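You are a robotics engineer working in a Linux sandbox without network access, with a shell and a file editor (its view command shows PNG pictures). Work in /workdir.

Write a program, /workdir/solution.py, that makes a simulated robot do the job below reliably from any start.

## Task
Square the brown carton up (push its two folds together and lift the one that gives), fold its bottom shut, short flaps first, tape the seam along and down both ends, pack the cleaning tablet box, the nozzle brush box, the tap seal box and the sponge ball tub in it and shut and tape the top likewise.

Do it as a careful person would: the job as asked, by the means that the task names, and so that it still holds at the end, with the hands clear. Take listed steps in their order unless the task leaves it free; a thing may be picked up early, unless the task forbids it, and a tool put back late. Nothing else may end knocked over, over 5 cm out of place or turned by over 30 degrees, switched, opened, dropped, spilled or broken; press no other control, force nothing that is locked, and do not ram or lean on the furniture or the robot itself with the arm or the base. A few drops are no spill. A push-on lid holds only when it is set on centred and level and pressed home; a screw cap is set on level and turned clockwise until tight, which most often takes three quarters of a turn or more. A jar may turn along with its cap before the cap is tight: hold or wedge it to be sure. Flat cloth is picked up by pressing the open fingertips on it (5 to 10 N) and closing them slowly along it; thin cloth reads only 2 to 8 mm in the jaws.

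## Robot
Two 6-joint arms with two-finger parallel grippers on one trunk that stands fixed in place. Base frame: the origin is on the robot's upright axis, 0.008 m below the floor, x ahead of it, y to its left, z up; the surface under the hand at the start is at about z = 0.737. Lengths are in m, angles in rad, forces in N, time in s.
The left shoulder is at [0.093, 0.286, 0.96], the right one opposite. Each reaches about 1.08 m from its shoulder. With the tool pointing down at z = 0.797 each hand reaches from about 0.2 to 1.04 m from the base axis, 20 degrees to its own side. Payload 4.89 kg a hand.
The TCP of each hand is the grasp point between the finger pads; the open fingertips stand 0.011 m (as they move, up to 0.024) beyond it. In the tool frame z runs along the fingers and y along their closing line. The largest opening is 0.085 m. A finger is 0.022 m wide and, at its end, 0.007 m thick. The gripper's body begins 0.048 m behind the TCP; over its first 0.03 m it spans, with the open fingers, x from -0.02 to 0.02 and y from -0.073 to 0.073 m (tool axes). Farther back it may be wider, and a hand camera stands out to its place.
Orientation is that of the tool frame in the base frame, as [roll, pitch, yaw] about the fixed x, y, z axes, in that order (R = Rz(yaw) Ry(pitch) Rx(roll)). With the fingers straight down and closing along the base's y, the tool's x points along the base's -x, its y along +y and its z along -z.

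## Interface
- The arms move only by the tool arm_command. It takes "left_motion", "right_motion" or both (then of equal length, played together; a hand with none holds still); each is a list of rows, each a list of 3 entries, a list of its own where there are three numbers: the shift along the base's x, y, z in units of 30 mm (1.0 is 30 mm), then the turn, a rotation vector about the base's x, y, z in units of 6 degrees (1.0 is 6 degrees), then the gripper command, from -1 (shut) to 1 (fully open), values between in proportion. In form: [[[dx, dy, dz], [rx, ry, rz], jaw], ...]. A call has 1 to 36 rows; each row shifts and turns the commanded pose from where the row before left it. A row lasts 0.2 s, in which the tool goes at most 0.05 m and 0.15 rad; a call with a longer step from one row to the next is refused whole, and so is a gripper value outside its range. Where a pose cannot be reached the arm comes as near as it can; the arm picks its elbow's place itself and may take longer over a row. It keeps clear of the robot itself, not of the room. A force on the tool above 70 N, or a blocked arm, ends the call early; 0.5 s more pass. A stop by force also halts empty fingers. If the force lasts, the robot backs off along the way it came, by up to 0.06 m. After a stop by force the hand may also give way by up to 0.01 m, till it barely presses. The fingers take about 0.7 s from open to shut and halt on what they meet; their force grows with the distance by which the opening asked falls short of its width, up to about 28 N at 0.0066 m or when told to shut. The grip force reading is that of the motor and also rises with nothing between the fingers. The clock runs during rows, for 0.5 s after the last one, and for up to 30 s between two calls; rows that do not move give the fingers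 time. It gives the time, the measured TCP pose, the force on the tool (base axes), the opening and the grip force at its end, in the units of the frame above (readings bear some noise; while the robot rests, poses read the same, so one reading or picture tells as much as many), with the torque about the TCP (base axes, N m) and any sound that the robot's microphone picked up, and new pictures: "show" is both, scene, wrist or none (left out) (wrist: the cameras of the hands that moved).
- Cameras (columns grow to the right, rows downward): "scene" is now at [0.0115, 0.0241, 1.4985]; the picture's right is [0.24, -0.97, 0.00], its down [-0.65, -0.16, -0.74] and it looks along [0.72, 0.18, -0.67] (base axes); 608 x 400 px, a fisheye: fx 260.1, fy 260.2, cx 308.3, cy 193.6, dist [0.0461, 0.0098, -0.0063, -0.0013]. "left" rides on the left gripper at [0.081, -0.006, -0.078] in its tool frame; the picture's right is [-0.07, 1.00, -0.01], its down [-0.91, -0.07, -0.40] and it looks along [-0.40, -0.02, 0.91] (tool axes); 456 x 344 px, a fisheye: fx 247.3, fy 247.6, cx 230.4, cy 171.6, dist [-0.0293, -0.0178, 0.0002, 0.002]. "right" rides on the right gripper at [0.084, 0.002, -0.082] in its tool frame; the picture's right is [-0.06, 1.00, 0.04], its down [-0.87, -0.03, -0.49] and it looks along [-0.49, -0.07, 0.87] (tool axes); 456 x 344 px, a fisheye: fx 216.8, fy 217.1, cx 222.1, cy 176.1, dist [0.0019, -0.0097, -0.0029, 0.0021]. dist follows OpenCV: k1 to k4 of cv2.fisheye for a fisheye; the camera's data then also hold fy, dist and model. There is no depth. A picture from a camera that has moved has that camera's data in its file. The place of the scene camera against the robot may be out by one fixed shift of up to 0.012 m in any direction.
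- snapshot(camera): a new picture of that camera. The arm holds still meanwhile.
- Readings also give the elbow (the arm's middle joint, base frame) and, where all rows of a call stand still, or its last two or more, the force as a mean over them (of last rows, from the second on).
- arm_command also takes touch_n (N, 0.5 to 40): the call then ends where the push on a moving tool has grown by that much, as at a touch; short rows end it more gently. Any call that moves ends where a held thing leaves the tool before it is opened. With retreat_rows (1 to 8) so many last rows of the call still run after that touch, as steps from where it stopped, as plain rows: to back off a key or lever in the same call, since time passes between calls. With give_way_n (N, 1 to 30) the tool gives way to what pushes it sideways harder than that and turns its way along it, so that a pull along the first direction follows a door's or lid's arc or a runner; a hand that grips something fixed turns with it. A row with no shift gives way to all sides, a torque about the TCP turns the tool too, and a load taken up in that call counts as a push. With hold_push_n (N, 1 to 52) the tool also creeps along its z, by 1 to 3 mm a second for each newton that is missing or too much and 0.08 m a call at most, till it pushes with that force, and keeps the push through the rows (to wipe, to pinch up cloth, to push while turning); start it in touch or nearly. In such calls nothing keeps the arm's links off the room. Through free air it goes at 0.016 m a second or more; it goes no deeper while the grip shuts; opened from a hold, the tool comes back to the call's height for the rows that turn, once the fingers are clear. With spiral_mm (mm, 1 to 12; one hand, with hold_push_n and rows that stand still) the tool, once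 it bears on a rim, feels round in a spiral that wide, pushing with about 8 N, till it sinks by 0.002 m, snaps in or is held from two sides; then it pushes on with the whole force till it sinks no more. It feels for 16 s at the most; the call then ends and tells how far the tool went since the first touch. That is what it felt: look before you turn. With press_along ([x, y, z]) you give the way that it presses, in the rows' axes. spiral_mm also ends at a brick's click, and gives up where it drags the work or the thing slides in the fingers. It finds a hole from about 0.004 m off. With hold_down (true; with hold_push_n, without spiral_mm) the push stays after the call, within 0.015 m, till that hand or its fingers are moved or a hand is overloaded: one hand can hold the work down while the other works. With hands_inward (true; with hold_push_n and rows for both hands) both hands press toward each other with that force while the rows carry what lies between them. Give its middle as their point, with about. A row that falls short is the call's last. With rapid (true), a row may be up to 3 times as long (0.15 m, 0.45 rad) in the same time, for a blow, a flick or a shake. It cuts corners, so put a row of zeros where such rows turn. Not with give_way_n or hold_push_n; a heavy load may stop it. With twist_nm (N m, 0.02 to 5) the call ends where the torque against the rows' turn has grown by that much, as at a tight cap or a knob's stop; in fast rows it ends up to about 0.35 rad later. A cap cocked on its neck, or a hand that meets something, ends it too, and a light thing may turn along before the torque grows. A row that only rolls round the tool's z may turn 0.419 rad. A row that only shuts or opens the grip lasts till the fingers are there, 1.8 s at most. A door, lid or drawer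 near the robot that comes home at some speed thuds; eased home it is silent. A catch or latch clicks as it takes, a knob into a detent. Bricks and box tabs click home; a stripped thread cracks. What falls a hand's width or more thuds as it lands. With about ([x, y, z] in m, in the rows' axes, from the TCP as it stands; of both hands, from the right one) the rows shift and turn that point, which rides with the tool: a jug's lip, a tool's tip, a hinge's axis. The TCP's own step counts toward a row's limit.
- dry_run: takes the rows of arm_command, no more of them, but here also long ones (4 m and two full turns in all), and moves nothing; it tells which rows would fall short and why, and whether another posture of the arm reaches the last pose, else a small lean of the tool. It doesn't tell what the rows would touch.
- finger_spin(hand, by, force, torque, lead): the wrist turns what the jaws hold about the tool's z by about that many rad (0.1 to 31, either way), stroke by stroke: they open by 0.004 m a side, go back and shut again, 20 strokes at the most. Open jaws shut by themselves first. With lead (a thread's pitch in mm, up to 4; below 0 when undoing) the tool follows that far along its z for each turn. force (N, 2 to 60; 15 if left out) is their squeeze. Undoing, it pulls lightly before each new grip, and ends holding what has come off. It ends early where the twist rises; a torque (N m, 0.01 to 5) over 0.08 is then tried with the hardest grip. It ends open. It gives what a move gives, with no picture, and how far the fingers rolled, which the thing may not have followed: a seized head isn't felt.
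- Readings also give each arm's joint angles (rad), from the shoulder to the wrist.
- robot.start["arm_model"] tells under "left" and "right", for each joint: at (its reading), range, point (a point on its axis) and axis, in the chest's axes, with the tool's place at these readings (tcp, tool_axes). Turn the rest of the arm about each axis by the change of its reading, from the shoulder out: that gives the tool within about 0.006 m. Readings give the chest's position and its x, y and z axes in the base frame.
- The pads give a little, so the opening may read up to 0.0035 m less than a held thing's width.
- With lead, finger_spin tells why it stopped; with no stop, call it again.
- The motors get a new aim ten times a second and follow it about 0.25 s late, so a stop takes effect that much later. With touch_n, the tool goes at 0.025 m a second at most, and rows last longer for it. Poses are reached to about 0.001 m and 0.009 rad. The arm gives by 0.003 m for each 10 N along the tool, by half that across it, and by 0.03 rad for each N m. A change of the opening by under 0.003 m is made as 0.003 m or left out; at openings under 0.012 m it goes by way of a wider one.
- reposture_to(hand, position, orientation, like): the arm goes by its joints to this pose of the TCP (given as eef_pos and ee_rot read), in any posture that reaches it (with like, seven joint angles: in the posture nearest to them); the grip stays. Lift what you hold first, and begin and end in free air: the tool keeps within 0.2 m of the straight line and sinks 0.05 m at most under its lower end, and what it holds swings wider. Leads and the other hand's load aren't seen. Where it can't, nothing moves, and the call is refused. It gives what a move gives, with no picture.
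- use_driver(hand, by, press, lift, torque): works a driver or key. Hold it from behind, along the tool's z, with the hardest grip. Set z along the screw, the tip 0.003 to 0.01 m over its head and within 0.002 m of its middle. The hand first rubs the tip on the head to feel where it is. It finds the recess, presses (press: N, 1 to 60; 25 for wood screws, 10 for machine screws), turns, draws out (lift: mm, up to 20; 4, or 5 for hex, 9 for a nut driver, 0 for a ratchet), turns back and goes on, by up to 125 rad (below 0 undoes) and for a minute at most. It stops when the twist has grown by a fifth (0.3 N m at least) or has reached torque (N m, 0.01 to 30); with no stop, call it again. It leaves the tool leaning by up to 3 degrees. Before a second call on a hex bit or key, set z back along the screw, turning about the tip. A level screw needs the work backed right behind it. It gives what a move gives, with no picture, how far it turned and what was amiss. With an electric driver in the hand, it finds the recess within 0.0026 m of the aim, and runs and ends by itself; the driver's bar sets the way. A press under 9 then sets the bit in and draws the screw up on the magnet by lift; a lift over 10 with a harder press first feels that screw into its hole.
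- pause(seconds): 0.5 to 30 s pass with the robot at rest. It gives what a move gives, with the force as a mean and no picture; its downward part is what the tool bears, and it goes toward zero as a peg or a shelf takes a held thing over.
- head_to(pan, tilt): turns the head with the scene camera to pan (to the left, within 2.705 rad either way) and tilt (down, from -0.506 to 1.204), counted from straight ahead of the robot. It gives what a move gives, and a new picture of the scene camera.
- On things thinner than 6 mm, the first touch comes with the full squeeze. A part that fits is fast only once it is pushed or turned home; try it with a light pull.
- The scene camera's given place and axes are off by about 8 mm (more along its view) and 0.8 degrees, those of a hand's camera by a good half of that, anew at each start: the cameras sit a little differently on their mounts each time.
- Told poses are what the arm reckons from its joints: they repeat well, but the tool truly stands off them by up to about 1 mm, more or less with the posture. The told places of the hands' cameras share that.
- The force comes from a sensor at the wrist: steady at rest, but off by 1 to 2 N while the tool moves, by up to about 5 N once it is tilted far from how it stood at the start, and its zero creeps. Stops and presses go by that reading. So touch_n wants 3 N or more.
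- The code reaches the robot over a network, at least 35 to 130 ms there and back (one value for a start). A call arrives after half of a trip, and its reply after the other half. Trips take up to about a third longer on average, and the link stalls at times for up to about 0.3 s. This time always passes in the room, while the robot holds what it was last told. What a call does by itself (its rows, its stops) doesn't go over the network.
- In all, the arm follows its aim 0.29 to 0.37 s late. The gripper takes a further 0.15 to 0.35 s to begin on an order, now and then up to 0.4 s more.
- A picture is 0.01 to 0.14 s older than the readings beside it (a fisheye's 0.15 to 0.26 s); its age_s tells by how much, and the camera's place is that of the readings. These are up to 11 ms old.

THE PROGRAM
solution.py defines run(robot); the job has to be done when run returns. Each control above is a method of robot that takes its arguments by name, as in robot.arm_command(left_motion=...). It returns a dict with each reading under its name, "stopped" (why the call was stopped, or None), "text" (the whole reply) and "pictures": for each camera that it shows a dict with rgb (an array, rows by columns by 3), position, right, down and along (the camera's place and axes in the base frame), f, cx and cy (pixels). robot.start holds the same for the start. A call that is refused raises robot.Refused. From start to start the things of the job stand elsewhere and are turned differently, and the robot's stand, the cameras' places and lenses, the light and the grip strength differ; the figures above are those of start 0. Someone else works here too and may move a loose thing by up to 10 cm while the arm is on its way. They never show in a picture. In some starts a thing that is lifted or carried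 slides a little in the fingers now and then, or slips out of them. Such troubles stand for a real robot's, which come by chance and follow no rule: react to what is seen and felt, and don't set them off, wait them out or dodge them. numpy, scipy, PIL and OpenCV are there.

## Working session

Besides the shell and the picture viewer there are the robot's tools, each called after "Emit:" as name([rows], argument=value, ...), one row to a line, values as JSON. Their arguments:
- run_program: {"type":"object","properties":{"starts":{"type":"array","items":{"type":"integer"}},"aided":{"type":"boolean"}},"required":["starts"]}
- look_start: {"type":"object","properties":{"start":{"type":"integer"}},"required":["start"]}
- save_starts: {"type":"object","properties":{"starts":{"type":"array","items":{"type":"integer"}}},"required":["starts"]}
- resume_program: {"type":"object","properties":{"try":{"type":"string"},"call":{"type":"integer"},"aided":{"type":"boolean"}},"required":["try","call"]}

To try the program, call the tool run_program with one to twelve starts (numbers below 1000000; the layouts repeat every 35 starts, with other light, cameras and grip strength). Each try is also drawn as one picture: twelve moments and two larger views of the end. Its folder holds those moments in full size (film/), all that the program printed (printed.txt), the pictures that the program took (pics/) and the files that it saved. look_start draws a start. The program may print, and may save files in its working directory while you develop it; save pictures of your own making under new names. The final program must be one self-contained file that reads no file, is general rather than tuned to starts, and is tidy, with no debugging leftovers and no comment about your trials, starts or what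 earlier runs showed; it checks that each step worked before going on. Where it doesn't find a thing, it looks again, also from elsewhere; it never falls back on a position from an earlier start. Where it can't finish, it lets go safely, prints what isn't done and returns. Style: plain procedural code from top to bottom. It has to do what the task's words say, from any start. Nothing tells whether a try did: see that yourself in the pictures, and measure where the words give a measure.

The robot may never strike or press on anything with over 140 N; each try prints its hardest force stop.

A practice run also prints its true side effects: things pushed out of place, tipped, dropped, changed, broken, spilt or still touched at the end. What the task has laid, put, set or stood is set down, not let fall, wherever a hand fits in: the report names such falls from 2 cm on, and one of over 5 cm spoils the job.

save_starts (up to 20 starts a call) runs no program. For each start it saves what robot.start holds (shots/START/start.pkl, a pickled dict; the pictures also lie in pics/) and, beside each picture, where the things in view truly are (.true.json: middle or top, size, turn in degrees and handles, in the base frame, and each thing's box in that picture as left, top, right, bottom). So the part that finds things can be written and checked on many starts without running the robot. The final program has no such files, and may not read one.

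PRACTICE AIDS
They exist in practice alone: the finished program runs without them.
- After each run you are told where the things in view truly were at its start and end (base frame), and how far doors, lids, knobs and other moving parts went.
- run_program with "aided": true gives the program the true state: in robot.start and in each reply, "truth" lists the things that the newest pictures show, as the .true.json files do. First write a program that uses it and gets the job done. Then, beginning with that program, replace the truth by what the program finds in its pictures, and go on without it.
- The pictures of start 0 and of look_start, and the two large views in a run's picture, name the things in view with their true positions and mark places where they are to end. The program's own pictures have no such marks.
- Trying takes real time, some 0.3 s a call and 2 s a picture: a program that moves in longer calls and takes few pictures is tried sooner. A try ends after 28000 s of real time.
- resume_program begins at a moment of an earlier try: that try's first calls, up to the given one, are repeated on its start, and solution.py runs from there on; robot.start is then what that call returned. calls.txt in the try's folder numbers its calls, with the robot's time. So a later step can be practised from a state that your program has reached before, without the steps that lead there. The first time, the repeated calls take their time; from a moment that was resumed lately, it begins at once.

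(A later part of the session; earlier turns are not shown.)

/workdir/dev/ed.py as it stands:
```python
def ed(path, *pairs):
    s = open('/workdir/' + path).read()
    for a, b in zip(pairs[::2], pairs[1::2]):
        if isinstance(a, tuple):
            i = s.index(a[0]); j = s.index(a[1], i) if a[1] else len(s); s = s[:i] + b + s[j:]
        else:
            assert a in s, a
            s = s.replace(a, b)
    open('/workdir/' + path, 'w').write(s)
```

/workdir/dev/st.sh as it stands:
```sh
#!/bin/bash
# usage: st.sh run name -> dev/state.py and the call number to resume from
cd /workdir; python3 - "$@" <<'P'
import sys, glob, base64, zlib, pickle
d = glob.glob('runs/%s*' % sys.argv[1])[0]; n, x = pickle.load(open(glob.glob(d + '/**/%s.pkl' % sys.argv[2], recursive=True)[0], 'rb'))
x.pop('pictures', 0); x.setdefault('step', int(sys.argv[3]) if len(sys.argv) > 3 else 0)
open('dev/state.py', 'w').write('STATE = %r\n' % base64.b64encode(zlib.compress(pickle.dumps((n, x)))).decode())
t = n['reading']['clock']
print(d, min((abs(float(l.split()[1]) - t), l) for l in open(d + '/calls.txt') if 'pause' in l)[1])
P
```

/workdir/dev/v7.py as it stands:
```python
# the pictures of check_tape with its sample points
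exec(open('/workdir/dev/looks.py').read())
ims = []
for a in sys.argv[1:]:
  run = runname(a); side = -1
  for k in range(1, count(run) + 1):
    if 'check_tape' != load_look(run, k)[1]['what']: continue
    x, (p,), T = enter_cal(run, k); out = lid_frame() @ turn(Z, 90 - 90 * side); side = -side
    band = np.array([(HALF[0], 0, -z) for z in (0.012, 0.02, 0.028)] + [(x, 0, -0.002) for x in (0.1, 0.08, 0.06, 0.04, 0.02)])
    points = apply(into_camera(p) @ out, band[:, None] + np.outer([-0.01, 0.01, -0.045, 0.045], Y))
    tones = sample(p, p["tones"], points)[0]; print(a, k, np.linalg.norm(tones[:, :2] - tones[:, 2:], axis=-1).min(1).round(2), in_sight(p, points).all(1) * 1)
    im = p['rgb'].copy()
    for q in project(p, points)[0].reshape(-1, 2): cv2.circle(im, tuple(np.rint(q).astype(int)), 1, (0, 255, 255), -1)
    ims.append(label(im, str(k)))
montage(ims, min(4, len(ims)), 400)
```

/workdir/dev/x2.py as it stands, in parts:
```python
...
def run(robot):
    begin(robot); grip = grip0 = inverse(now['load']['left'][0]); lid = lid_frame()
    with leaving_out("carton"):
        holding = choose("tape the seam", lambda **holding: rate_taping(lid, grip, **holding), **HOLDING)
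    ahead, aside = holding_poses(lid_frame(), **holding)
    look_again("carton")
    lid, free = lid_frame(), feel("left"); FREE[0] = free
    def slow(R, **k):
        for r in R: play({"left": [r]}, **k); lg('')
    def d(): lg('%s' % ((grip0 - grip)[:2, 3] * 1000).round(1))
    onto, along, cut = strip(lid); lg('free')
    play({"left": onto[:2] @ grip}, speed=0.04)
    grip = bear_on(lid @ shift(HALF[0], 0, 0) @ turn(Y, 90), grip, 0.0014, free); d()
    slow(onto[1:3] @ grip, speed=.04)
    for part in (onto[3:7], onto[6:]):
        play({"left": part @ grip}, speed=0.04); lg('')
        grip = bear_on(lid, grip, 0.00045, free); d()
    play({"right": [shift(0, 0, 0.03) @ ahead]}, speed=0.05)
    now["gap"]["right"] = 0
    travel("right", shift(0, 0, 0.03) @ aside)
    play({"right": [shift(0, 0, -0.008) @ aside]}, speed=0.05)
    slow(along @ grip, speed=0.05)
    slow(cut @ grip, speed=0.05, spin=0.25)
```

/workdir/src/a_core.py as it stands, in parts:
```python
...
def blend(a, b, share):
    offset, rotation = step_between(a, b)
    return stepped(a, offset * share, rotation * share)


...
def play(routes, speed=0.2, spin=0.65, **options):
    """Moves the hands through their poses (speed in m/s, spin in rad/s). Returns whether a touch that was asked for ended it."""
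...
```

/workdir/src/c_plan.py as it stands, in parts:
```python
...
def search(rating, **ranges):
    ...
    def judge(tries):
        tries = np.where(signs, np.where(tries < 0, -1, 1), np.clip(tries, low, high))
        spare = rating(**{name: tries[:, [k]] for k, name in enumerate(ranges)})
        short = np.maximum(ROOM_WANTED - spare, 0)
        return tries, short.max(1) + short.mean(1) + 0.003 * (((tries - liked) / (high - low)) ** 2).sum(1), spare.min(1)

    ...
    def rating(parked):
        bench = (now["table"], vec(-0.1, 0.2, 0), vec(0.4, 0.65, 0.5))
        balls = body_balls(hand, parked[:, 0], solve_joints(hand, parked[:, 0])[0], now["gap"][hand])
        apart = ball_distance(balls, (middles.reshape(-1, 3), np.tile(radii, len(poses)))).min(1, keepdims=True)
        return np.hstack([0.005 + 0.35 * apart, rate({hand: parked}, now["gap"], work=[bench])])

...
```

Emit:
run_program(starts=[10,34,92,108,119], aided=true)

```text
start 10: the program ran to its end; ended at 1436 s after 531 calls; force stops 0; side effects: none; picture: runs/095_start10/film.png
truly, at the start (base frame, m): brown carton middle [0.481, 0.391, 0.74], turned -93.0 degrees; cleaning tablet box middle [0.36, 0.56, 0.756], turned -95.0 degrees; brown carton inside top [0.436, 0.393, 0.817], turned -93.0 degrees; nozzle brush box middle [0.559, 0.633, 0.752], turned -84.0 degrees; tap seal box middle [0.471, 0.6, 0.752], turned 17.0 degrees; sponge ball tub middle [0.469, 0.69, 0.758], turned 38.0 degrees; red tape gun middle [0.469, 0.046, 0.768], turned -31.0 degrees; brown carton left bottom flap middle [0.397, 0.43, 0.747], turned to 0.0 degrees (shut 90.0, open 0.0); brown carton left wall middle [0.482, 0.426, 0.747], turned to 2.0 degrees (shut 90.0, open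 0.0); brown carton front bottom flap middle [0.392, 0.395, 0.74], turned to 0.0 degrees (shut 90.0, open 0.0); brown carton left top flap middle [0.567, 0.422, 0.747], turned to 0.0 degrees (shut 90.0, open 0.0); brown carton back wall middle [0.474, 0.241, 0.749], turned to 178.0 degrees (shut 90.0, open 0.0); brown carton back bottom flap middle [0.385, 0.245, 0.749], turned to 0.0 degrees (shut 90.0, open 0.0); brown carton back top flap middle [0.562, 0.237, 0.749], turned to 0.0 degrees (shut 90.0, open 0.0); brown carton front top flap middle [0.569, 0.387, 0.74], turned to 0.0 degrees (shut 90.0, open 0.0)
truly, at the end (base frame, m): brown carton middle [0.45, 0.448, 0.791], turned 18.0 degrees; brown carton front top flap middle [0.462, 0.412, 0.841], turned to 90.3 degrees (shut 90.0, open 0.0); brown carton left top flap middle [0.405, 0.352, 0.838], turned to 90.0 degrees (shut 90.0, open 0.0); brown carton back top flap middle [0.487, 0.338, 0.841], turned to 90.3 degrees (shut 90.0, open 0.0); brown carton right top flap middle [0.545, 0.398, 0.838], turned to 90.0 degrees (shut 90.0, open 0.0)
truly, parts that move: brown carton left bottom flap turns from 90 (shut) to 0 (open) degrees: 0 at the start, 0 to 150.2 on the way, 89.7 at the end; brown carton left wall turns from 90 (shut) to 0 (open) degrees: 2 at the start, 2 to 135 on the way, 89.5 at the end; brown carton front bottom flap turns from 90 (shut) to 0 (open) degrees: 0 at the start, 0 to 90.4 on the way, 90.1 at the end; brown carton left top flap turns from 90 (shut) to 0 (open) degrees: 0 at the start, 0 to 109.1 on the way, 90 at the end; brown carton back wall turns from 90 (shut) to 0 (open) degrees: 178 at the start, 45 to 178 on the way, 90.5 at the end; brown carton back bottom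 flap turns from 90 (shut) to 0 (open) degrees: 0 at the start, -2 to 90.4 on the way, 90 at the end; brown carton back top flap turns from 90 (shut) to 0 (open) degrees: 0 at the start, -41.2 to 90.3 on the way, 90.3 at the end; brown carton front top flap turns from 90 (shut) to 0 (open) degrees: 0 at the start, -40.4 to 90.3 on the way, 90.3 at the end
S0@1   L12 lea 0.32
table 0.7388 S1@56 S2@57 S3@71   plan plan  0.010@14/20 side=1 twist=-1 camer=1 sway=3 roll=1 about=1 along=0.00 slant=-13 | 5r.reach=0.011@0
  L18 car 0.78 moved(17 -4 -0|0)
S4@121 S5@141 S6@185   tape 0.22 0.23 0.57 rip 11 snap 1
S7@260 S8@293 S9@332 S10@355 S11@378 S12@400 S13@434   [479] ['heard: rip, rip, snap, rip']
  tape 0.26 0.26 0.56 rip 12 snap 2
S14@501 S15@527 The carton is packed and taped.

start 34: the program ran to its end; ended at 1475 s after 576 calls; force stops 0; side effects: none; picture: runs/095_start34/film.png
truly, at the start (base frame, m): cleaning tablet box middle [0.965, 0.287, 0.749], turned -28.0 degrees; brown carton inside top [0.637, 0.14, 0.813], turned -115.0 degrees; nozzle brush box middle [0.909, 0.16, 0.747], turned 80.0 degrees; tap seal box middle [0.869, 0.318, 0.747], turned -152.0 degrees; sponge ball tub middle [0.758, 0.343, 0.751], turned -97.0 degrees; brown carton back wall middle [0.615, -0.015, 0.745], turned to 178.0 degrees (shut 90.0, open 0.0); brown carton back bottom flap middle [0.534, 0.022, 0.745], turned to 0.0 degrees (shut 90.0, open 0.0); brown carton back top flap middle [0.695, -0.052, 0.745], turned to 0.0 degrees (shut 90.0, open 0.0); red tape gun middle [0.546, -0.235, 0.763], turned 17.0 degrees; brown carton front bottom flap middle [0.597, 0.159, 0.736], turned to 0.0 degrees (shut 90.0, open 0.0); brown carton left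 bottom flap middle [0.615, 0.189, 0.743], turned to 0.0 degrees (shut 90.0, open 0.0); brown carton left wall middle [0.692, 0.153, 0.743], turned to 2.0 degrees (shut 90.0, open 0.0); brown carton front top flap middle [0.758, 0.084, 0.736], turned to 0.0 degrees (shut 90.0, open 0.0); brown carton left top flap middle [0.769, 0.118, 0.743], turned to 0.0 degrees (shut 90.0, open 0.0); carton leaflet middle [0.97, -0.153, 0.867], turned -109.0 degrees
truly, at the end (base frame, m): brown carton middle [0.69, -0.003, 0.787], turned -169.0 degrees; red tape gun middle [0.55, -0.236, 0.763], turned 18.0 degrees; brown carton right wall middle [0.565, 0.051, 0.787], turned to 89.0 degrees (shut 90.0, open 0.0); brown carton right top flap middle [0.602, 0.059, 0.834], turned to 90.0 degrees (shut 90.0, open 0.0); brown carton front top flap middle [0.683, 0.034, 0.837], turned to 90.3 degrees (shut 90.0, open 0.0); brown carton back top flap middle [0.666, 0.11, 0.837], turned to 90.3 degrees (shut 90.0, open 0.0); brown carton left top flap middle [0.747, 0.085, 0.834], turned to 90.0 degrees (shut 90.0, open 0.0)
truly, parts that move: brown carton back wall turns from 90 (shut) to 0 (open) degrees: 178 at the start, 45 to 178 on the way, 91 at the end; brown carton back bottom flap turns from 90 (shut) to 0 (open) degrees: 0 at the start, -2.9 to 90.3 on the way, 90.1 at the end; brown carton back top flap turns from 90 (shut) to 0 (open) degrees: 0 at the start, -41.4 to 90.3 on the way, 90.3 at the end; brown carton front bottom flap turns from 90 (shut) to 0 (open) degrees: 0 at the start, 0 to 90.3 on the way, 90 at the end; brown carton left bottom flap turns from 90 (shut) to 0 (open) degrees: 0 at the start, 0 to 148.9 on the way, 89.8 at the end; brown carton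 left wall turns from 90 (shut) to 0 (open) degrees: 2 at the start, 2 to 135 on the way, 89 at the end; brown carton front top flap turns from 90 (shut) to 0 (open) degrees: 0 at the start, -41.9 to 90.3 on the way, 90.3 at the end; brown carton left top flap turns from 90 (shut) to 0 (open) degrees: 0 at the start, 0 to 109.9 on the way, 90 at the end
S0@1   L11 lea 0.26
  L11 gun 0.60 ERR(4 0 1|1)
table 0.7351 S1@54 S2@55 S3@68   plan plan  0.012@11/20 side=1 twist=-1 camer=1 sway=6 roll=1 about=1 along=-0.00 slant=29 | 0l.room=0.012@11 5r.room=0.016@0 5r.things=0.015@0
  L15 car 0.73 moved(8 -9 0|5)
S4@121   L19 car 0.78 moved(17 2 0|1)
S5@154 S6@197   tape 0.13 0.2 0.45 rip 11 snap 1
S7@276 S8@308 S9@349   plan pack cle -0.042@1/6 side=-1 lean=-8 spin=1 | 1l.room=-0.042@1
S10@371   plan pack cle -0.042@1/6 side=-1 lean=-8 spin=1 | 1l.room=-0.042@1
S11@416 S12@437 S13@473   [524] ['heard: rip, rip, snap, rip']
  tape 0.12 0.15 0.43 rip 12 snap 2
S14@547 S15@574 The carton is packed and taped.

start 92: the program ran to its end; ended at 1613 s after 610 calls; force stops 0; side effects: none; picture: runs/095_start92/film.png
truly, at the start (base frame, m): brown carton middle [0.558, -0.098, 0.73], turned -117.0 degrees; cleaning tablet box middle [0.842, 0.036, 0.745], turned 64.0 degrees; brown carton inside top [0.518, -0.078, 0.807], turned -117.0 degrees; nozzle brush box middle [0.618, 0.095, 0.742], turned 154.0 degrees; tap seal box middle [0.765, 0.122, 0.742], turned 70.0 degrees; sponge ball tub middle [0.654, 0.258, 0.745], turned -111.0 degrees; brown carton back top flap middle [0.569, -0.272, 0.739], turned to 0.0 degrees (shut 90.0, open 0.0); brown carton front top flap middle [0.637, -0.138, 0.73], turned to 0.0 degrees (shut 90.0, open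 0.0); brown carton back wall middle [0.49, -0.232, 0.739], turned to 178.0 degrees (shut 90.0, open 0.0); brown carton left top flap middle [0.65, -0.105, 0.737], turned to 0.0 degrees (shut 90.0, open 0.0); brown carton left wall middle [0.574, -0.067, 0.737], turned to 2.0 degrees (shut 90.0, open 0.0); carton leaflet middle [0.908, -0.309, 0.861], turned -123.0 degrees; red tape gun middle [0.479, -0.425, 0.757], turned -30.0 degrees; brown carton back bottom flap middle [0.411, -0.192, 0.739], turned to 0.0 degrees (shut 90.0, open 0.0); brown carton front bottom flap middle [0.479, -0.058, 0.73], turned to 0.0 degrees (shut 90.0, open 0.0); brown carton left bottom flap middle [0.498, -0.028, 0.737], turned to 0.0 degrees (shut 90.0, open 0.0)
truly, at the end (base frame, m): brown carton middle [0.603, -0.189, 0.781], turned -175.0 degrees; brown carton inside top [0.597, -0.113, 0.736], turned -175.0 degrees
truly, parts that move: brown carton back top flap turns from 90 (shut) to 0 (open) degrees: 0 at the start, -40 to 90.3 on the way, 90.3 at the end; brown carton front top flap turns from 90 (shut) to 0 (open) degrees: 0 at the start, -40.5 to 90.3 on the way, 90.3 at the end; brown carton back wall turns from 90 (shut) to 0 (open) degrees: 178 at the start, 45 to 178 on the way, 90.8 at the end; brown carton left top flap turns from 90 (shut) to 0 (open) degrees: 0 at the start, 0 to 105 on the way, 90 at the end; brown carton left wall turns from 90 (shut) to 0 (open) degrees: 2 at the start, 2 to 135 on the way, 89.2 at the end; brown carton back bottom flap turns from 90 (shut) to 0 (open) degrees: 0 at the start, -2 to 90.3 on the way, 90 at the end; brown carton front bottom flap turns from 90 (shut) to 0 (open) degrees: 0 at the start, 0 to 90.3 on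 the way, 90 at the end; brown carton left bottom flap turns from 90 (shut) to 0 (open) degrees: 0 at the start, 0 to 148.4 on the way, 89.7 at the end
S0@1   L3 car 0.46
  L11 lea 0.39
table 0.7278 S1@50 S2@51 S3@66   L17 car 0.71 moved(15 -11 -0|1)
S4@117 S5@134 S6@178   [201] ['the right upper arm leant on something, up to 9 N']
  L29 off-table gun 0.48 ERR(-1 8 2|0) slid(0 -9 2|5)
  plan draw_tape  -0.010@10/18 ahead=-0.05 ahead=-18 ahead=-2 aside=0.00 aside=0.92 aside=31 aside=86 | 1l.reach=-0.010@7
[204] L29 <lambda>/tape_seam/draw_tape/choose Trouble while taping the bottom: there is no room to tape the seam
  plan draw_tape  0.011@10/18 ahead=-0.05 ahead=-17 ahead=-2 aside=0.00 aside=4 aside=31 aside=83 | 1l.reach=0.011@7
  tape 0.2 0.2 0.39 rip 10 snap 1
S7@273 S8@305 S9@344 S10@370 S11@392 S12@415 S13@449   L62 off-table gun 0.75 slid(2 -9 -1|5)
  [504] ['heard: rip, rip, snap, rip']
  tape 0.27 0.29 0.41 rip 12 snap 2
S14@526   L71 gun 0.05
  L73 gun 0.72 moved(-77 -6 0|36)
[560] L73 put_gun_back/slide_gun Trouble while putting the tape gun back: the gun does not lie where it should
  L75 gun 0.09
  L77 gun 0.70 moved(-59 41 0|12)
[586] L77 put_gun_back/slide_gun Trouble while putting the tape gun back: the gun does not lie where it should
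S15@606 The carton is packed and taped.

start 108: the program did not end by itself; ended at 214 s after 69 calls; force stops 0; side effects: none; picture: runs/095_start108/film.png
truly, at the start (base frame, m): cleaning tablet box middle [0.824, 0.355, 0.738], turned -162.0 degrees; brown carton inside top [0.704, 0.207, 0.801], turned -124.0 degrees; nozzle brush box middle [1.026, 0.304, 0.735], turned 156.0 degrees; tap seal box middle [0.822, 0.51, 0.735], turned -113.0 degrees; sponge ball tub middle [0.908, 0.414, 0.742], turned -101.0 degrees; brown carton right bottom flap middle [0.567, 0.076, 0.727], turned to -0.0 degrees (shut 90.0, open 0.0); brown carton back bottom flap middle [0.584, 0.107, 0.734], turned to 0.0 degrees (shut 90.0, open 0.0); brown carton back wall middle [0.657, 0.057, 0.734], turned to 178.0 degrees (shut 90.0, open 0.0); red tape gun middle [0.583, -0.136, 0.752], turned 18.0 degrees; brown carton back top flap middle [0.73, 0.008, 0.734], turned to 0.0 degrees (shut 90.0, open 0.0); brown carton front bottom flap middle [0.668, 0.231, 0.725], turned to 0.0 degrees (shut 90.0, open 0.0); brown carton left bottom flap middle [0.691, 0.258, 0.731], turned to 0.0 degrees (shut 90.0, open 0.0); brown carton left wall middle [0.761, 0.21, 0.731], turned to 2.0 degrees (shut 90.0, open 0.0); brown carton front top flap middle [0.815, 0.131, 0.725], turned to 0.0 degrees (shut 90.0, open 0.0); brown carton left top flap middle [0.831, 0.163, 0.731], turned to 0.0 degrees (shut 90.0, open 0.0)
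truly, at the end (base frame, m): cleaning tablet box middle [0.824, 0.355, 0.738], turned -162.0 degrees; brown carton inside top [0.704, 0.206, 0.801], turned -124.0 degrees; nozzle brush box middle [1.026, 0.304, 0.735], turned 156.0 degrees; tap seal box middle [0.822, 0.51, 0.735], turned -113.0 degrees; sponge ball tub middle [0.908, 0.414, 0.742], turned -101.0 degrees; red tape gun middle [0.453, -0.085, 0.752], turned -53.0 degrees; brown carton right bottom flap middle [0.567, 0.076, 0.727], turned to -0.0 degrees (shut 90.0, open 0.0); brown carton back bottom flap middle [0.584, 0.107, 0.734], turned to 0.0 degrees (shut 90.0, open 0.0); brown carton right wall middle [0.637, 0.028, 0.727], turned to 2.0 degrees (shut 90.0, open 0.0); brown carton back wall middle [0.657, 0.057, 0.734], turned to 178.0 degrees (shut 90.0, open 0.0); brown carton back top flap middle [0.73, 0.008, 0.734], turned to 0.0 degrees (shut 90.0, open 0.0); brown carton front bottom flap middle [0.668, 0.231, 0.725], turned to 0.0 degrees (shut 90.0, open 0.0); brown carton left bottom flap middle [0.691, 0.258, 0.731], turned to 0.0 degrees (shut 90.0, open 0.0)
truly, parts that move: brown carton right bottom flap turns from 90 (shut) to 0 (open) degrees: -0 at the start, -0 to -0 on the way, -0 at the end; brown carton back bottom flap turns from 90 (shut) to 0 (open) degrees: 0 at the start, 0 to 0 on the way, 0 at the end; brown carton back wall turns from 90 (shut) to 0 (open) degrees: 178 at the start, 178 to 178 on the way, 178 at the end; brown carton back top flap turns from 90 (shut) to 0 (open) degrees: 0 at the start, 0 to 0 on the way, 0 at the end; brown carton front bottom flap turns from 90 (shut) to 0 (open) degrees: 0 at the start, 0 to 0 on the way, 0 at the end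; brown carton left bottom flap turns from 90 (shut) to 0 (open) degrees: 0 at the start, 0 to 0 on the way, 0 at the end; brown carton left wall turns from 90 (shut) to 0 (open) degrees: 2 at the start, 2 to 2 on the way, 2 at the end; brown carton front top flap turns from 90 (shut) to 0 (open) degrees: 0 at the start, 0 to 0 on the way, 0 at the end
S0@1   L11 lea 0.24
table 0.7227 S1@54 S2@55 S3@69

start 119: the program ran to its end; ended at 1522 s after 602 calls; force stops 0; side effects: none; picture: runs/095_start119/film.png
truly, at the start (base frame, m): cleaning tablet box middle [0.859, 0.186, 0.756], turned 164.0 degrees; brown carton inside top [0.676, 0.048, 0.818], turned -142.0 degrees; nozzle brush box middle [0.987, 0.055, 0.753], turned 105.0 degrees; tap seal box middle [0.96, 0.221, 0.753], turned 127.0 degrees; sponge ball tub middle [1.029, 0.15, 0.758], turned 45.0 degrees; red tape gun middle [0.501, -0.317, 0.769], turned -1.0 degrees; brown carton back top flap middle [0.64, -0.15, 0.75], turned to 0.0 degrees (shut 90.0, open 0.0); brown carton back wall middle [0.586, -0.08, 0.75], turned to 178.0 degrees (shut 90.0, open 0.0); brown carton right bottom flap middle [0.506, -0.035, 0.744], turned to -0.0 degrees (shut 90.0, open 0.0); brown carton back bottom flap middle [0.531, -0.01, 0.75], turned to 0.0 degrees (shut 90.0, open 0.0); brown carton left bottom flap middle [0.679, 0.101, 0.748], turned to 0.0 degrees (shut 90.0, open 0.0); brown carton front bottom flap middle [0.649, 0.082, 0.741], turned to 0.0 degrees (shut 90.0, open 0.0); brown carton left wall middle [0.731, 0.034, 0.748], turned to 2.0 degrees (shut 90.0, open 0.0); brown carton front top flap middle [0.758, -0.058, 0.741], turned to 0.0 degrees (shut 90.0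, open 0.0); brown carton left top flap middle [0.784, -0.033, 0.748], turned to 0.0 degrees (shut 90.0, open 0.0)
truly, at the end (base frame, m): brown carton middle [0.727, -0.097, 0.792], turned -145.0 degrees; red tape gun middle [0.505, -0.316, 0.769], turned -1.0 degrees; brown carton right wall middle [0.591, -0.099, 0.792], turned to 89.5 degrees (shut 90.0, open 0.0); brown carton right top flap middle [0.622, -0.077, 0.839], turned to 90.0 degrees (shut 90.0, open 0.0); brown carton front top flap middle [0.705, -0.066, 0.842], turned to 90.3 degrees (shut 90.0, open 0.0); brown carton front bottom flap middle [0.705, -0.066, 0.741], turned to 90.0 degrees (shut 90.0, open 0.0); brown carton back top flap middle [0.66, -0.003, 0.842], turned to 90.3 degrees (shut 90.0, open 0.0); brown carton back bottom flap middle [0.66, -0.003, 0.741], turned to 90.0 degrees (shut 90.0, open 0.0); brown carton back wall middle [0.638, 0.028, 0.792], turned to 90.5 degrees (shut 90.0, open 0.0)
truly, parts that move: brown carton back top flap turns from 90 (shut) to 0 (open) degrees: 0 at the start, -42.4 to 90.3 on the way, 90.3 at the end; brown carton back wall turns from 90 (shut) to 0 (open) degrees: 178 at the start, 45 to 178 on the way, 90.5 at the end; brown carton right bottom flap turns from 90 (shut) to 0 (open) degrees: -0 at the start, -0 to 147.3 on the way, 89.7 at the end; brown carton back bottom flap turns from 90 (shut) to 0 (open) degrees: 0 at the start, -1.9 to 90.3 on the way, 90 at the end; brown carton left bottom flap turns from 90 (shut) to 0 (open) degrees: 0 at the start, 0 to 147.7 on the way, 89.7 at the end; brown carton front bottom flap turns from 90 (shut) to 0 (open) degrees: 0 at the start, 0 to 90.3 on the way, 90 at the end; brown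 carton left wall turns from 90 (shut) to 0 (open) degrees: 2 at the start, 2 to 135 on the way, 89.5 at the end; brown carton front top flap turns from 90 (shut) to 0 (open) degrees: 0 at the start, -42.1 to 90.3 on the way, 90.3 at the end
S0@1   L11 lea 0.26
  L11 spo 0.66 ERR(5 1 -1|0)
table 0.7395 S1@51 S2@52 S3@65 S4@117 S5@138 S6@183   tape 0.12 0.16 0.37 rip 11 snap 1
S7@258 [279] L37 <lambda>/stand_up/carry_to_stand/take/close_on Trouble while turning the carton over: the right hand has met something on its way to the carton
S8@302   plan pack tap -0.035@1/6 side=-1 lean=6 spin=1 | 1l.room=-0.035@1 1l.reach=-0.035@0
S9@338   plan pack tap -0.035@0/6 side=-1 lean=6 spin=1 | 1l.room=-0.035@1 1l.reach=-0.035@0
  plan pack noz -0.069@0/6 side=-1 lean=-8 spin=-1 | 1l.reach=-0.069@0
S10@380   plan pack spo -0.025@1/6 side=-1 lean=14 spin=-147 | 1l.reach=-0.025@1
  plan pack noz -0.069@0/6 side=-1 lean=-8 spin=-1 | 1l.reach=-0.069@0
S11@419   plan pack noz -0.069@0/6 side=-1 lean=-8 spin=-1 | 1l.reach=-0.069@0
S12@461 S13@495   [547] ['heard: rip, rip, snap, rip']
  tape 0.11 0.12 0.36 rip 12 snap 2
S14@570 S15@600 The carton is packed and taped.
```

```bash
cd /workdir && export OMP_NUM_THREADS=1 OPENBLAS_NUM_THREADS=1 && tail -3 runs/095_start108/calls.txt; ls runs/095_start108 | grep -v look; sed -n 468,484p runs/095_start10/calls.txt | tr '\n' ';'; echo; sed -n 190,204p runs/095_start92/calls.txt | tr '\n' ';'; python3 dev/v7.py 095_start10 095_start119
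```

```text
67 212.6 s snapshot
68 212.7 s snapshot
69 214.0 s pause
calls.txt
film
film.png
pics
printed.txt
s0.pkl
s1.pkl
s2.pkl
s3.pkl
solution.py
468 1261.5 s arm_command;469 1262.7 s pause;470 1263.6 s arm_command;471 1264.8 s pause;472 1266.5 s arm_command;473 1267.6 s arm_command;474 1275.8 s arm_command;475 1283.8 s arm_command;476 1285.3 s arm_command;477 1286.9 s arm_command;478 1294.8 s arm_command;479 1299.0 s arm_command;480 1301.3 s arm_command;481 1302.7 s arm_command;482 1310.8 s arm_command;483 1312.7 s arm_command;484 1321.0 s arm_command;
190 515.4 s snapshot;191 524.0 s arm_command;192 524.9 s arm_command;193 533.7 s arm_command;194 539.1 s arm_command;195 540.2 s pause;196 540.3 s snapshot;197 540.5 s snapshot;198 544.0 s arm_command;199 546.0 s arm_command;200 547.3 s arm_command;201 557.2 s arm_command;202 558.3 s arm_command;203 559.5 s pause;204 559.6 s snapshot;095_start10 33 [0.23 0.27 0.22 0.58 0.58 0.59 0.57 0.59] [1 1 1 1 1 1 1 1]
095_start10 34 [0.41 0.38 0.33 0.58 0.55 0.57 0.56 0.57] [1 1 1 1 1 1 1 1]
095_start10 62 [0.27 0.27 0.26 0.54 0.56 0.58 0.6  0.59] [1 1 1 1 1 1 1 1]
095_start10 63 [0.26 0.3  0.27 0.6  0.52 0.57 0.58 0.63] [1 1 1 1 1 1 1 1]
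095_start119 32 [0.19 0.19 0.16 0.12 0.23 0.36 0.24 0.21] [1 1 1 1 1 1 1 0]
095_start119 33 [0.42 0.39 0.37 0.53 0.53 0.58 0.63 0.61] [1 1 1 1 1 1 1 1]
095_start119 70 [0.22 0.21 0.19 0.19 0.13 0.11 0.12 0.14] [1 1 1 1 1 1 1 1]
095_start119 71 [0.39 0.38 0.36 0.58 0.5  0.55 0.57 0.52] [1 1 1 1 1 1 1 1]
```

View /workdir/dev/v.png

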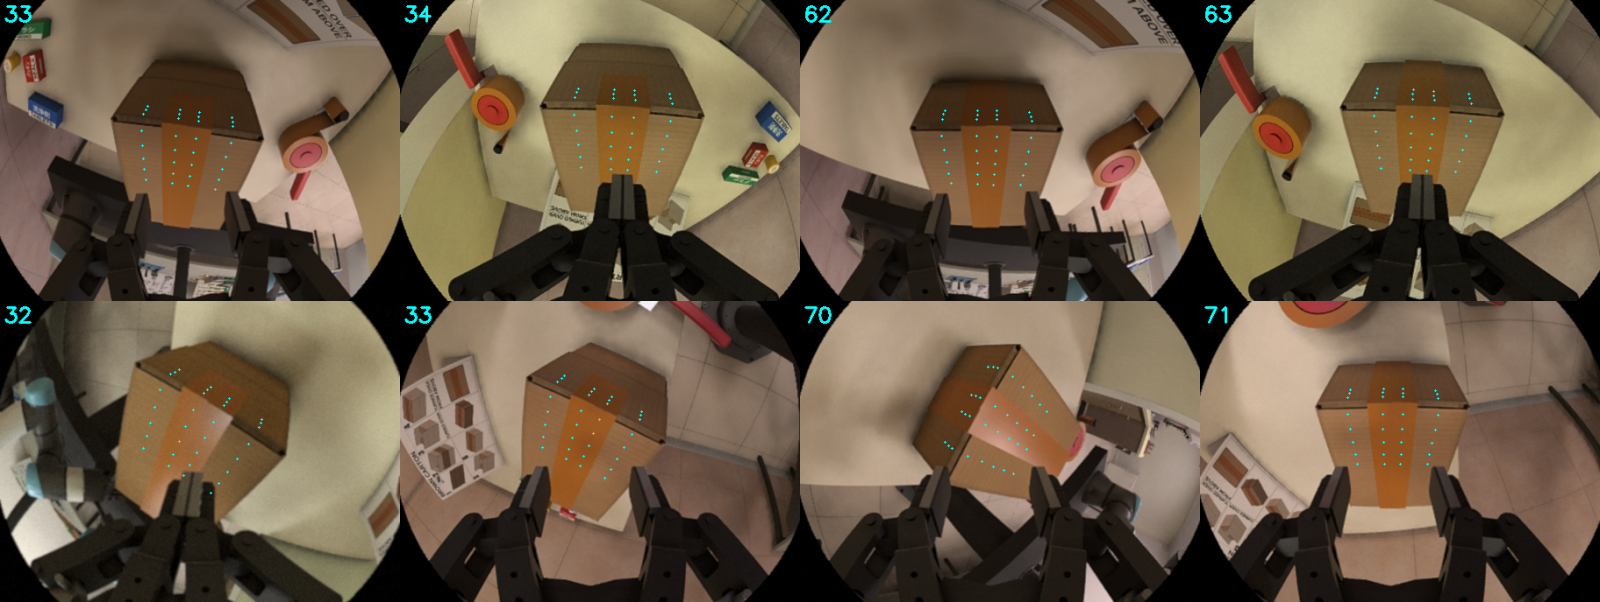

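```bash
cd /workdir && export OMP_NUM_THREADS=1 OPENBLAS_NUM_THREADS=1 && python3 - <<'E'
import sys; sys.path.insert(0,'dev')
from ed import ed
ed('dev/x2.py','    slow(along @ grip, speed=0.05)\n','    play({"left": along[:4] @ grip}, speed=0.05); slow(along[4:-1] @ grip, speed=0.05); slow([blend(along[-2], along[-1], k) @ grip for k in (.3, .55, .8, 1)], speed=.05)\n')
ed('src/c_plan.py','''        spare = rating(**{name: tries[:, [k]] for k, name in enumerate(ranges)})
''','''        spare = np.vstack([rating(**dict(zip(ranges, batch.T[..., None]))) for batch in np.array_split(tries, 1 + len(tries) // 100)])
''')
E
dev/st.sh 095_start10 look061 && dev/mk.sh dev/hy.py dev/x2.py dev/state.py
```

```text
runs/095_start10 457 1247.7 s pause
```

Emit:
resume_program(try="095_start10", call=457, aided=true)

```text
start 10: the program ran to its end; ended at 1350 s after 103 calls; force stops 0; side effects: parcel back top is still touched; parcel gun is still touched; picture: runs/096_start10/film.png
truly, at the start (base frame, m): brown carton middle [0.481, 0.391, 0.74], turned -93.0 degrees; cleaning tablet box middle [0.36, 0.56, 0.756], turned -95.0 degrees; brown carton inside top [0.436, 0.393, 0.817], turned -93.0 degrees; nozzle brush box middle [0.559, 0.633, 0.752], turned -84.0 degrees; tap seal box middle [0.471, 0.6, 0.752], turned 17.0 degrees; sponge ball tub middle [0.469, 0.69, 0.758], turned 38.0 degrees; red tape gun middle [0.469, 0.046, 0.768], turned -31.0 degrees; brown carton left bottom flap middle [0.397, 0.43, 0.747], turned to 0.0 degrees (shut 90.0, open 0.0); brown carton left wall middle [0.482, 0.426, 0.747], turned to 2.0 degrees (shut 90.0, open 0.0); brown carton front bottom flap middle [0.392, 0.395, 0.74], turned to 0.0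 degrees (shut 90.0, open 0.0); brown carton left top flap middle [0.567, 0.422, 0.747], turned to 0.0 degrees (shut 90.0, open 0.0); brown carton back wall middle [0.474, 0.241, 0.749], turned to 178.0 degrees (shut 90.0, open 0.0); brown carton back bottom flap middle [0.385, 0.245, 0.749], turned to 0.0 degrees (shut 90.0, open 0.0); brown carton back top flap middle [0.562, 0.237, 0.749], turned to 0.0 degrees (shut 90.0, open 0.0); brown carton front top flap middle [0.569, 0.387, 0.74], turned to 0.0 degrees (shut 90.0, open 0.0)
truly, at the end (base frame, m): brown carton middle [0.452, 0.292, 0.791], turned 18.0 degrees; brown carton back top flap middle [0.489, 0.183, 0.841], turned to 90.2 degrees (shut 90.0, open 0.0); brown carton back wall middle [0.501, 0.146, 0.791], turned to 90.5 degrees (shut 90.0, open 0.0); red tape gun middle [0.649, 0.277, 0.95], turned -163.0 degrees; brown carton left top flap middle [0.406, 0.196, 0.838], turned to 89.9 degrees (shut 90.0, open 0.0); brown carton front top flap middle [0.464, 0.256, 0.842], turned to 90.2 degrees (shut 90.0, open 0.0); brown carton right top flap middle [0.547, 0.242, 0.838], turned to 89.9 degrees (shut 90.0, open 0.0); brown carton back bottom flap middle [0.489, 0.183, 0.74], turned to 90.0 degrees (shut 90.0, open 0.0); brown carton left wall middle [0.37, 0.184, 0.791], turned to 89.5 degrees (shut 90.0, open 0.0); brown carton front bottom flap middle [0.464, 0.256, 0.74], turned to 90.0 degrees (shut 90.0, open 0.0); brown carton right wall middle [0.583, 0.254, 0.791], turned to 89.5 degrees (shut 90.0, open 0.0); carton leaflet middle [0.799, 0.335, 0.871], turned -97.0 degrees
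truly, parts that move: brown carton left bottom flap turns from 90 (shut) to 0 (open) degrees: 0 at the start, 0 to 150.2 on the way, 89.7 at the end; brown carton left wall turns from 90 (shut) to 0 (open) degrees: 2 at the start, 2 to 135 on the way, 89.5 at the end; brown carton front bottom flap turns from 90 (shut) to 0 (open) degrees: 0 at the start, 0 to 90.4 on the way, 90 at the end; brown carton left top flap turns from 90 (shut) to 0 (open) degrees: 0 at the start, 0 to 109.1 on the way, 89.9 at the end; brown carton back wall turns from 90 (shut) to 0 (open) degrees: 178 at the start, 45 to 178 on the way, 90.5 at the end; brown carton back bottom flap turns from 90 (shut) to 0 (open) degrees: 0 at the start, -2 to 90.4 on the way, 90 at the end; brown carton back top flap turns from 90 (shut) to 0 (open) degrees: 0 at the start, -41.2 to 90.3 on the way, 90.2 at the end; brown carton front top flap turns from 90 (shut) to 0 (open) degrees: 0 at the start, -40.4 to 90.3 on the way, 90.2 at the end
free roller [152.   0. -50.] F [0.2 0.3 0. ] gun [ 0. -1. -0.] car [ -0.   0. -54.] R 16.0 
[0.1 2.8] roller [122.   0. -53.] F [ 5.9 -0.   0. ] gun [ 0. -1.  0.] car [ -1.   0. -54.] R 15.0  rip
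 roller [122.   0. -52.] F [ 6.3  0.2 -0.2] gun [ 1. -1. -0.] car [ -1.   0. -54.] R 15.0 
 roller [122.  -0. -10.] F [ 6.1  0.  -0.7] gun [-0. -0. -0.] car [ -1.   0. -54.] R 14.0  rip
 roller [98.  0. 11.] F [ 0.8 -0.5  6.9] gun [-0. -1.  0.] car [ -1.   0. -54.] R 15.0  rip
[-1.4  2.8] roller [98.  0. 11.] F [ 1.  -0.3  6.9] gun [-0. -1.  0.] car [ -1.   0. -54.] R 15.0 
 roller [59.  0. 11.] F [ 1.5 -0.2 11.9] gun [ 1. -1.  0.] car [ -1.   0. -54.] R 15.0  rip
[-1.3  2.8] roller [59.  1. 11.] F [0.3 0.2 7.2] gun [ 1. -1.  0.] car [ -1.   0. -54.] R 15.0 
 roller [-101.    0.    9.] F [ 1.4 -1.6  7.4] gun [ 0. -0.  0.] car [ -1.   0. -54.] R 12.0  rip, rip, rip, rip rip, rip
 roller [-121.    1.    3.] F [-2.9 -1.9  3.3] gun [-0. -1.  0.] car [ -1.   0. -54.] R 12.0 
 roller [-126.    0.    3.] F [ 0.3 -1.5 -0.6] gun [ 0. -1.  0.] car [ -1.   0. -54.] R 12.0 
 roller [-132.    1.   -5.] F [ 0.2 -1.4  0.1] gun [-0. -1.  0.] car [ -1.   0. -54.] R 13.0 
 roller [-127.    1.   -8.] F [-6.9 -1.   1. ] gun [ 0. -1. -0.] car [ -1.   0. -54.] R 13.0  rip
 roller [-132.    1.   -5.] F [ 0.4 -1.  -0.1] gun [ 0. -1. -1.] car [ -1.   0. -54.] R 12.0 
 roller [-131.   -1.  -18.] F [ 0.2 -1.7 -0.3] gun [-1. -2. -1.] car [ -1.   0. -54.] R 13.0 
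 roller [-128.    0.  -20.] F [-9.5 -1.7  2.9] gun [ 0. -1.  0.] car [ -1.   0. -54.] R 13.0 
 roller [-129.    0.  -30.] F [-9.3 -1.7  2.7] gun [ 0. -1. -1.] car [ -1.   0. -54.] R 13.0  rip
 roller [-128.    0.  -39.] F [-8.6 -1.3  2.4] gun [-0. -1. -1.] car [ -1.   0. -54.] R 12.0 
 roller [-128.    0.  -48.] F [-8.7 -1.1  2.3] gun [-0. -1. -1.] car [ -1.   0. -54.] R 12.0  rip
 roller [-128.    0.  -56.] F [-8.2 -1.5  1.8] gun [-0. -2. -0.] car [ -1.   0. -54.] R 13.0  snap, rip
 roller [-131.    1.  -55.] F [-8.4 -0.3 -0.7] gun [-0. -2. -1.] car [ -0.   0. -54.] R 13.0  snap
 roller [-154.    0.  -42.] F [ 0.2 -0.4 -0.1] gun [-1. -2. -1.] car [ -0.   0. -54.] R 12.0
```

```bash
cd /workdir && export OMP_NUM_THREADS=1 OPENBLAS_NUM_THREADS=1 && cat dev/lk.py; python3 dev/lk.py 095_start92 28l 29l 62l 70s 70l 70r 71s 74s 75s
```

```text
exec(open('/workdir/dev/looks.py').read())
import os
ims=[]; run=os.path.basename(glob.glob('/workdir/runs/%s*' % sys.argv[1])[0])
for a in sys.argv[2:]:
    n,x=load_look(run,int(a[:-1])); c=dict(s='scene',l='left',r='right')[a[-1]]
    if c not in x['pictures']: print(a, 'has only', list(x['pictures'])); continue
    im=x['pictures'][c]['rgb']
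    ims.append(label(cv2.resize(im[75:285,170:448],(456,344),interpolation=cv2.INTER_CUBIC) if c=='scene' else im,a))
montage(ims,min(len(ims),4),400)
70r has only ['scene', 'left']
```

```bash
cd /workdir && ls && wc -l src/*.py && cat dev/mk.sh && cat dev/hy.py && ls -d runs/* 2>/dev/null | tail -5
```

```text
__pycache__
dev
pics
runs
shots
solution.py
src
start0
way.pkl
  286 src/a_core.py
  122 src/b_things.py
  261 src/c_plan.py
  136 src/c_see.py
  168 src/c_track.py
  145 src/c_view.py
  158 src/d_carry.py
  203 src/e_turn.py
  123 src/f_fold.py
  181 src/g_tape.py
   80 src/i_pack.py
   67 src/z_run.py
 1930 total
#!/bin/bash
# usage: mk.sh exp.py  -> solution.py from core + debug + experiment
cd /workdir; cat src/[a-z]_*.py dev/dbg.py "$@" > solution.py; python3 -m py_compile solution.py

# vision-driven run that only logs against the truth
import traceback
LOOKS = [0]; STRICT = False; QUIET = .0125
def true_carton():
    K, th = true_K(); B = K @ shift(.075 * cos(th), 0, .0035 + .075 * sin(th)); f = now['shapes']['carton'].copy(); f[0] = th
    for i, k in enumerate('%s %s flap' % (w, e) for e in ('bottom', 'top') for w in ('left', 'right', 'front', 'back')):
        if k in TRUTH and TRUTH[k]['n'] == now['robot'].n: f[i + 1] = TRUTH[k]['now']
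    return B, f
def off(a, b):
    d, r = step_between(a, b); return '(%.0f %.0f %.0f|%.0f)' % (*(d * 1000), np.degrees(np.linalg.norm(r)))
_take = take_pictures
def take_pictures(*cameras):
    n0 = now['robot'].n; P = _take(*cameras); n = now['robot'].n
    for t in TRUTH.values():
        if t['n'] > n0: t['n'] = n
    LOOKS[0] += 1; f = sys._getframe(1)
    dump('look%03d.pkl' % LOOKS[0], what=f.f_locals.get('name', f.f_code.co_name), shapes=f.f_locals.get('shapes', ()), pose=f.f_locals.get('pose'), truth={k: t for k, t in TRUTH.items() if t['n'] == n}, by=' '.join(sys._getframe(i).f_code.co_name for i in (1, 2, 3)),
         pictures={p['camera']: dict({k: v for k, v in p.items() if k not in ('tones', 'balls')}, rgb=cv2.imencode('.png', p['rgb'])[1]) for p in P})
    return P
def versus(name, pose):
    try:
        if name == 'carton': P, f = true_carton(); e = np.abs(f - now['shapes'][name]).max()
        else:
            P = true_things({k: t for k, t in TRUTH.items() if t['n'] == now['robot'].n or name in GOODS or 'stand' not in now})[name][0]; e = 0
            if name == TUB or name == 'gun' and now['held']: P[:3, :3] = pose[:3, :3]
            if name in GOODS and P[:3, 0] @ pose[:3, 0] < 0: P = P @ turn(Z, 180)
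    except Exception: return ''
    return ('' if lies_near(P, pose, .004, 2.5) else ' ERR' + off(P, pose)) + (' fold%.0f' % e if e > 7 else '')
_track = track
def track(name, pictures, *a):
    old = now['things'].get(name); ok = _track(name, pictures, *a); msg = ''
    if ok and old and name != 'leaflet' and not lies_near(old[0], place_of(name), .012, 6): msg += ' moved' + off(old[0], place_of(name))
    if ok and len(pictures) > 1 and ('stand' in now or len(pictures) > 3): msg += versus(name, place_of(name))
    if msg or now['support'] < .5: print('  L%d %s %.2f%s' % (LOOKS[0], name[:3], now['support'], msg))
    return ok
_sot = see_off_table
def see_off_table(name, pose, hand):
    P = _sot(name, pose, hand); msg = '' if P is None else versus(name, P) + ('' if lies_near(P, pose, .005, 3) else ' slid' + off(pose, P))
    if msg or now['support'] < .5: print('  L%d off-table %s %.2f%s' % (LOOKS[0], name[:3], now['support'], msg))
    return P
_cal = calibrate
def calibrate(*a):
    try: _cal(*a)
    finally:
        s = sorted(map(tuple, now['support'])); now['support'] = 0
        if s[1][1] < .62 or s[1][0] - s[0][0] < .08: print('cal', *np.ravel(s), end=' ')
_see = see
def see(name, *shapes):
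    if np.size(now.get('support', 0)) > 2: print('  tape', *np.sort(now['support'])[[0, 1, 8]].round(2), 'rip', now['heard'].count('rip'), 'snap', now['heard'].count('snap')); now['heard'] = ''
    _see(name, *shapes)
_steps = steps
def steps():
    def wrapped(i, name, step):
        def f():
            now['reading'] = now['robot'].pause(seconds=.5)
            if i not in DONE: dump('s%d.pkl' % i, step=i); print('S%d@%d' % (i, now['robot'].n), end=' '); DONE.add(i)
            try: step()
            except Exception as e:
                print('[%d] L%d' % (now['robot'].n, LOOKS[0]), '/'.join(f.name for f in traceback.extract_tb(e.__traceback__)[1:]), end=' '); raise
            if i == 0: print('table %.4f' % now['table'][2, 3], end=' ')
        return name, f
    return [wrapped(i, *s) for i, s in enumerate(_steps())][FIRST[0]:globals().get('LAST', 99)]
DONE = set(); FIRST = [0]; _begin = begin
def begin(robot):
    _begin(Spy(robot))
    if 'STATE' in globals():
        import base64, zlib
        n, extra = pickle.loads(zlib.decompress(base64.b64decode(STATE))); n.pop('reading'); now.update({'doubt': 0, **n}); FIRST[0] = extra['step']
runs/095_start108
runs/095_start119
runs/095_start34
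runs/095_start92
runs/096_start10
```

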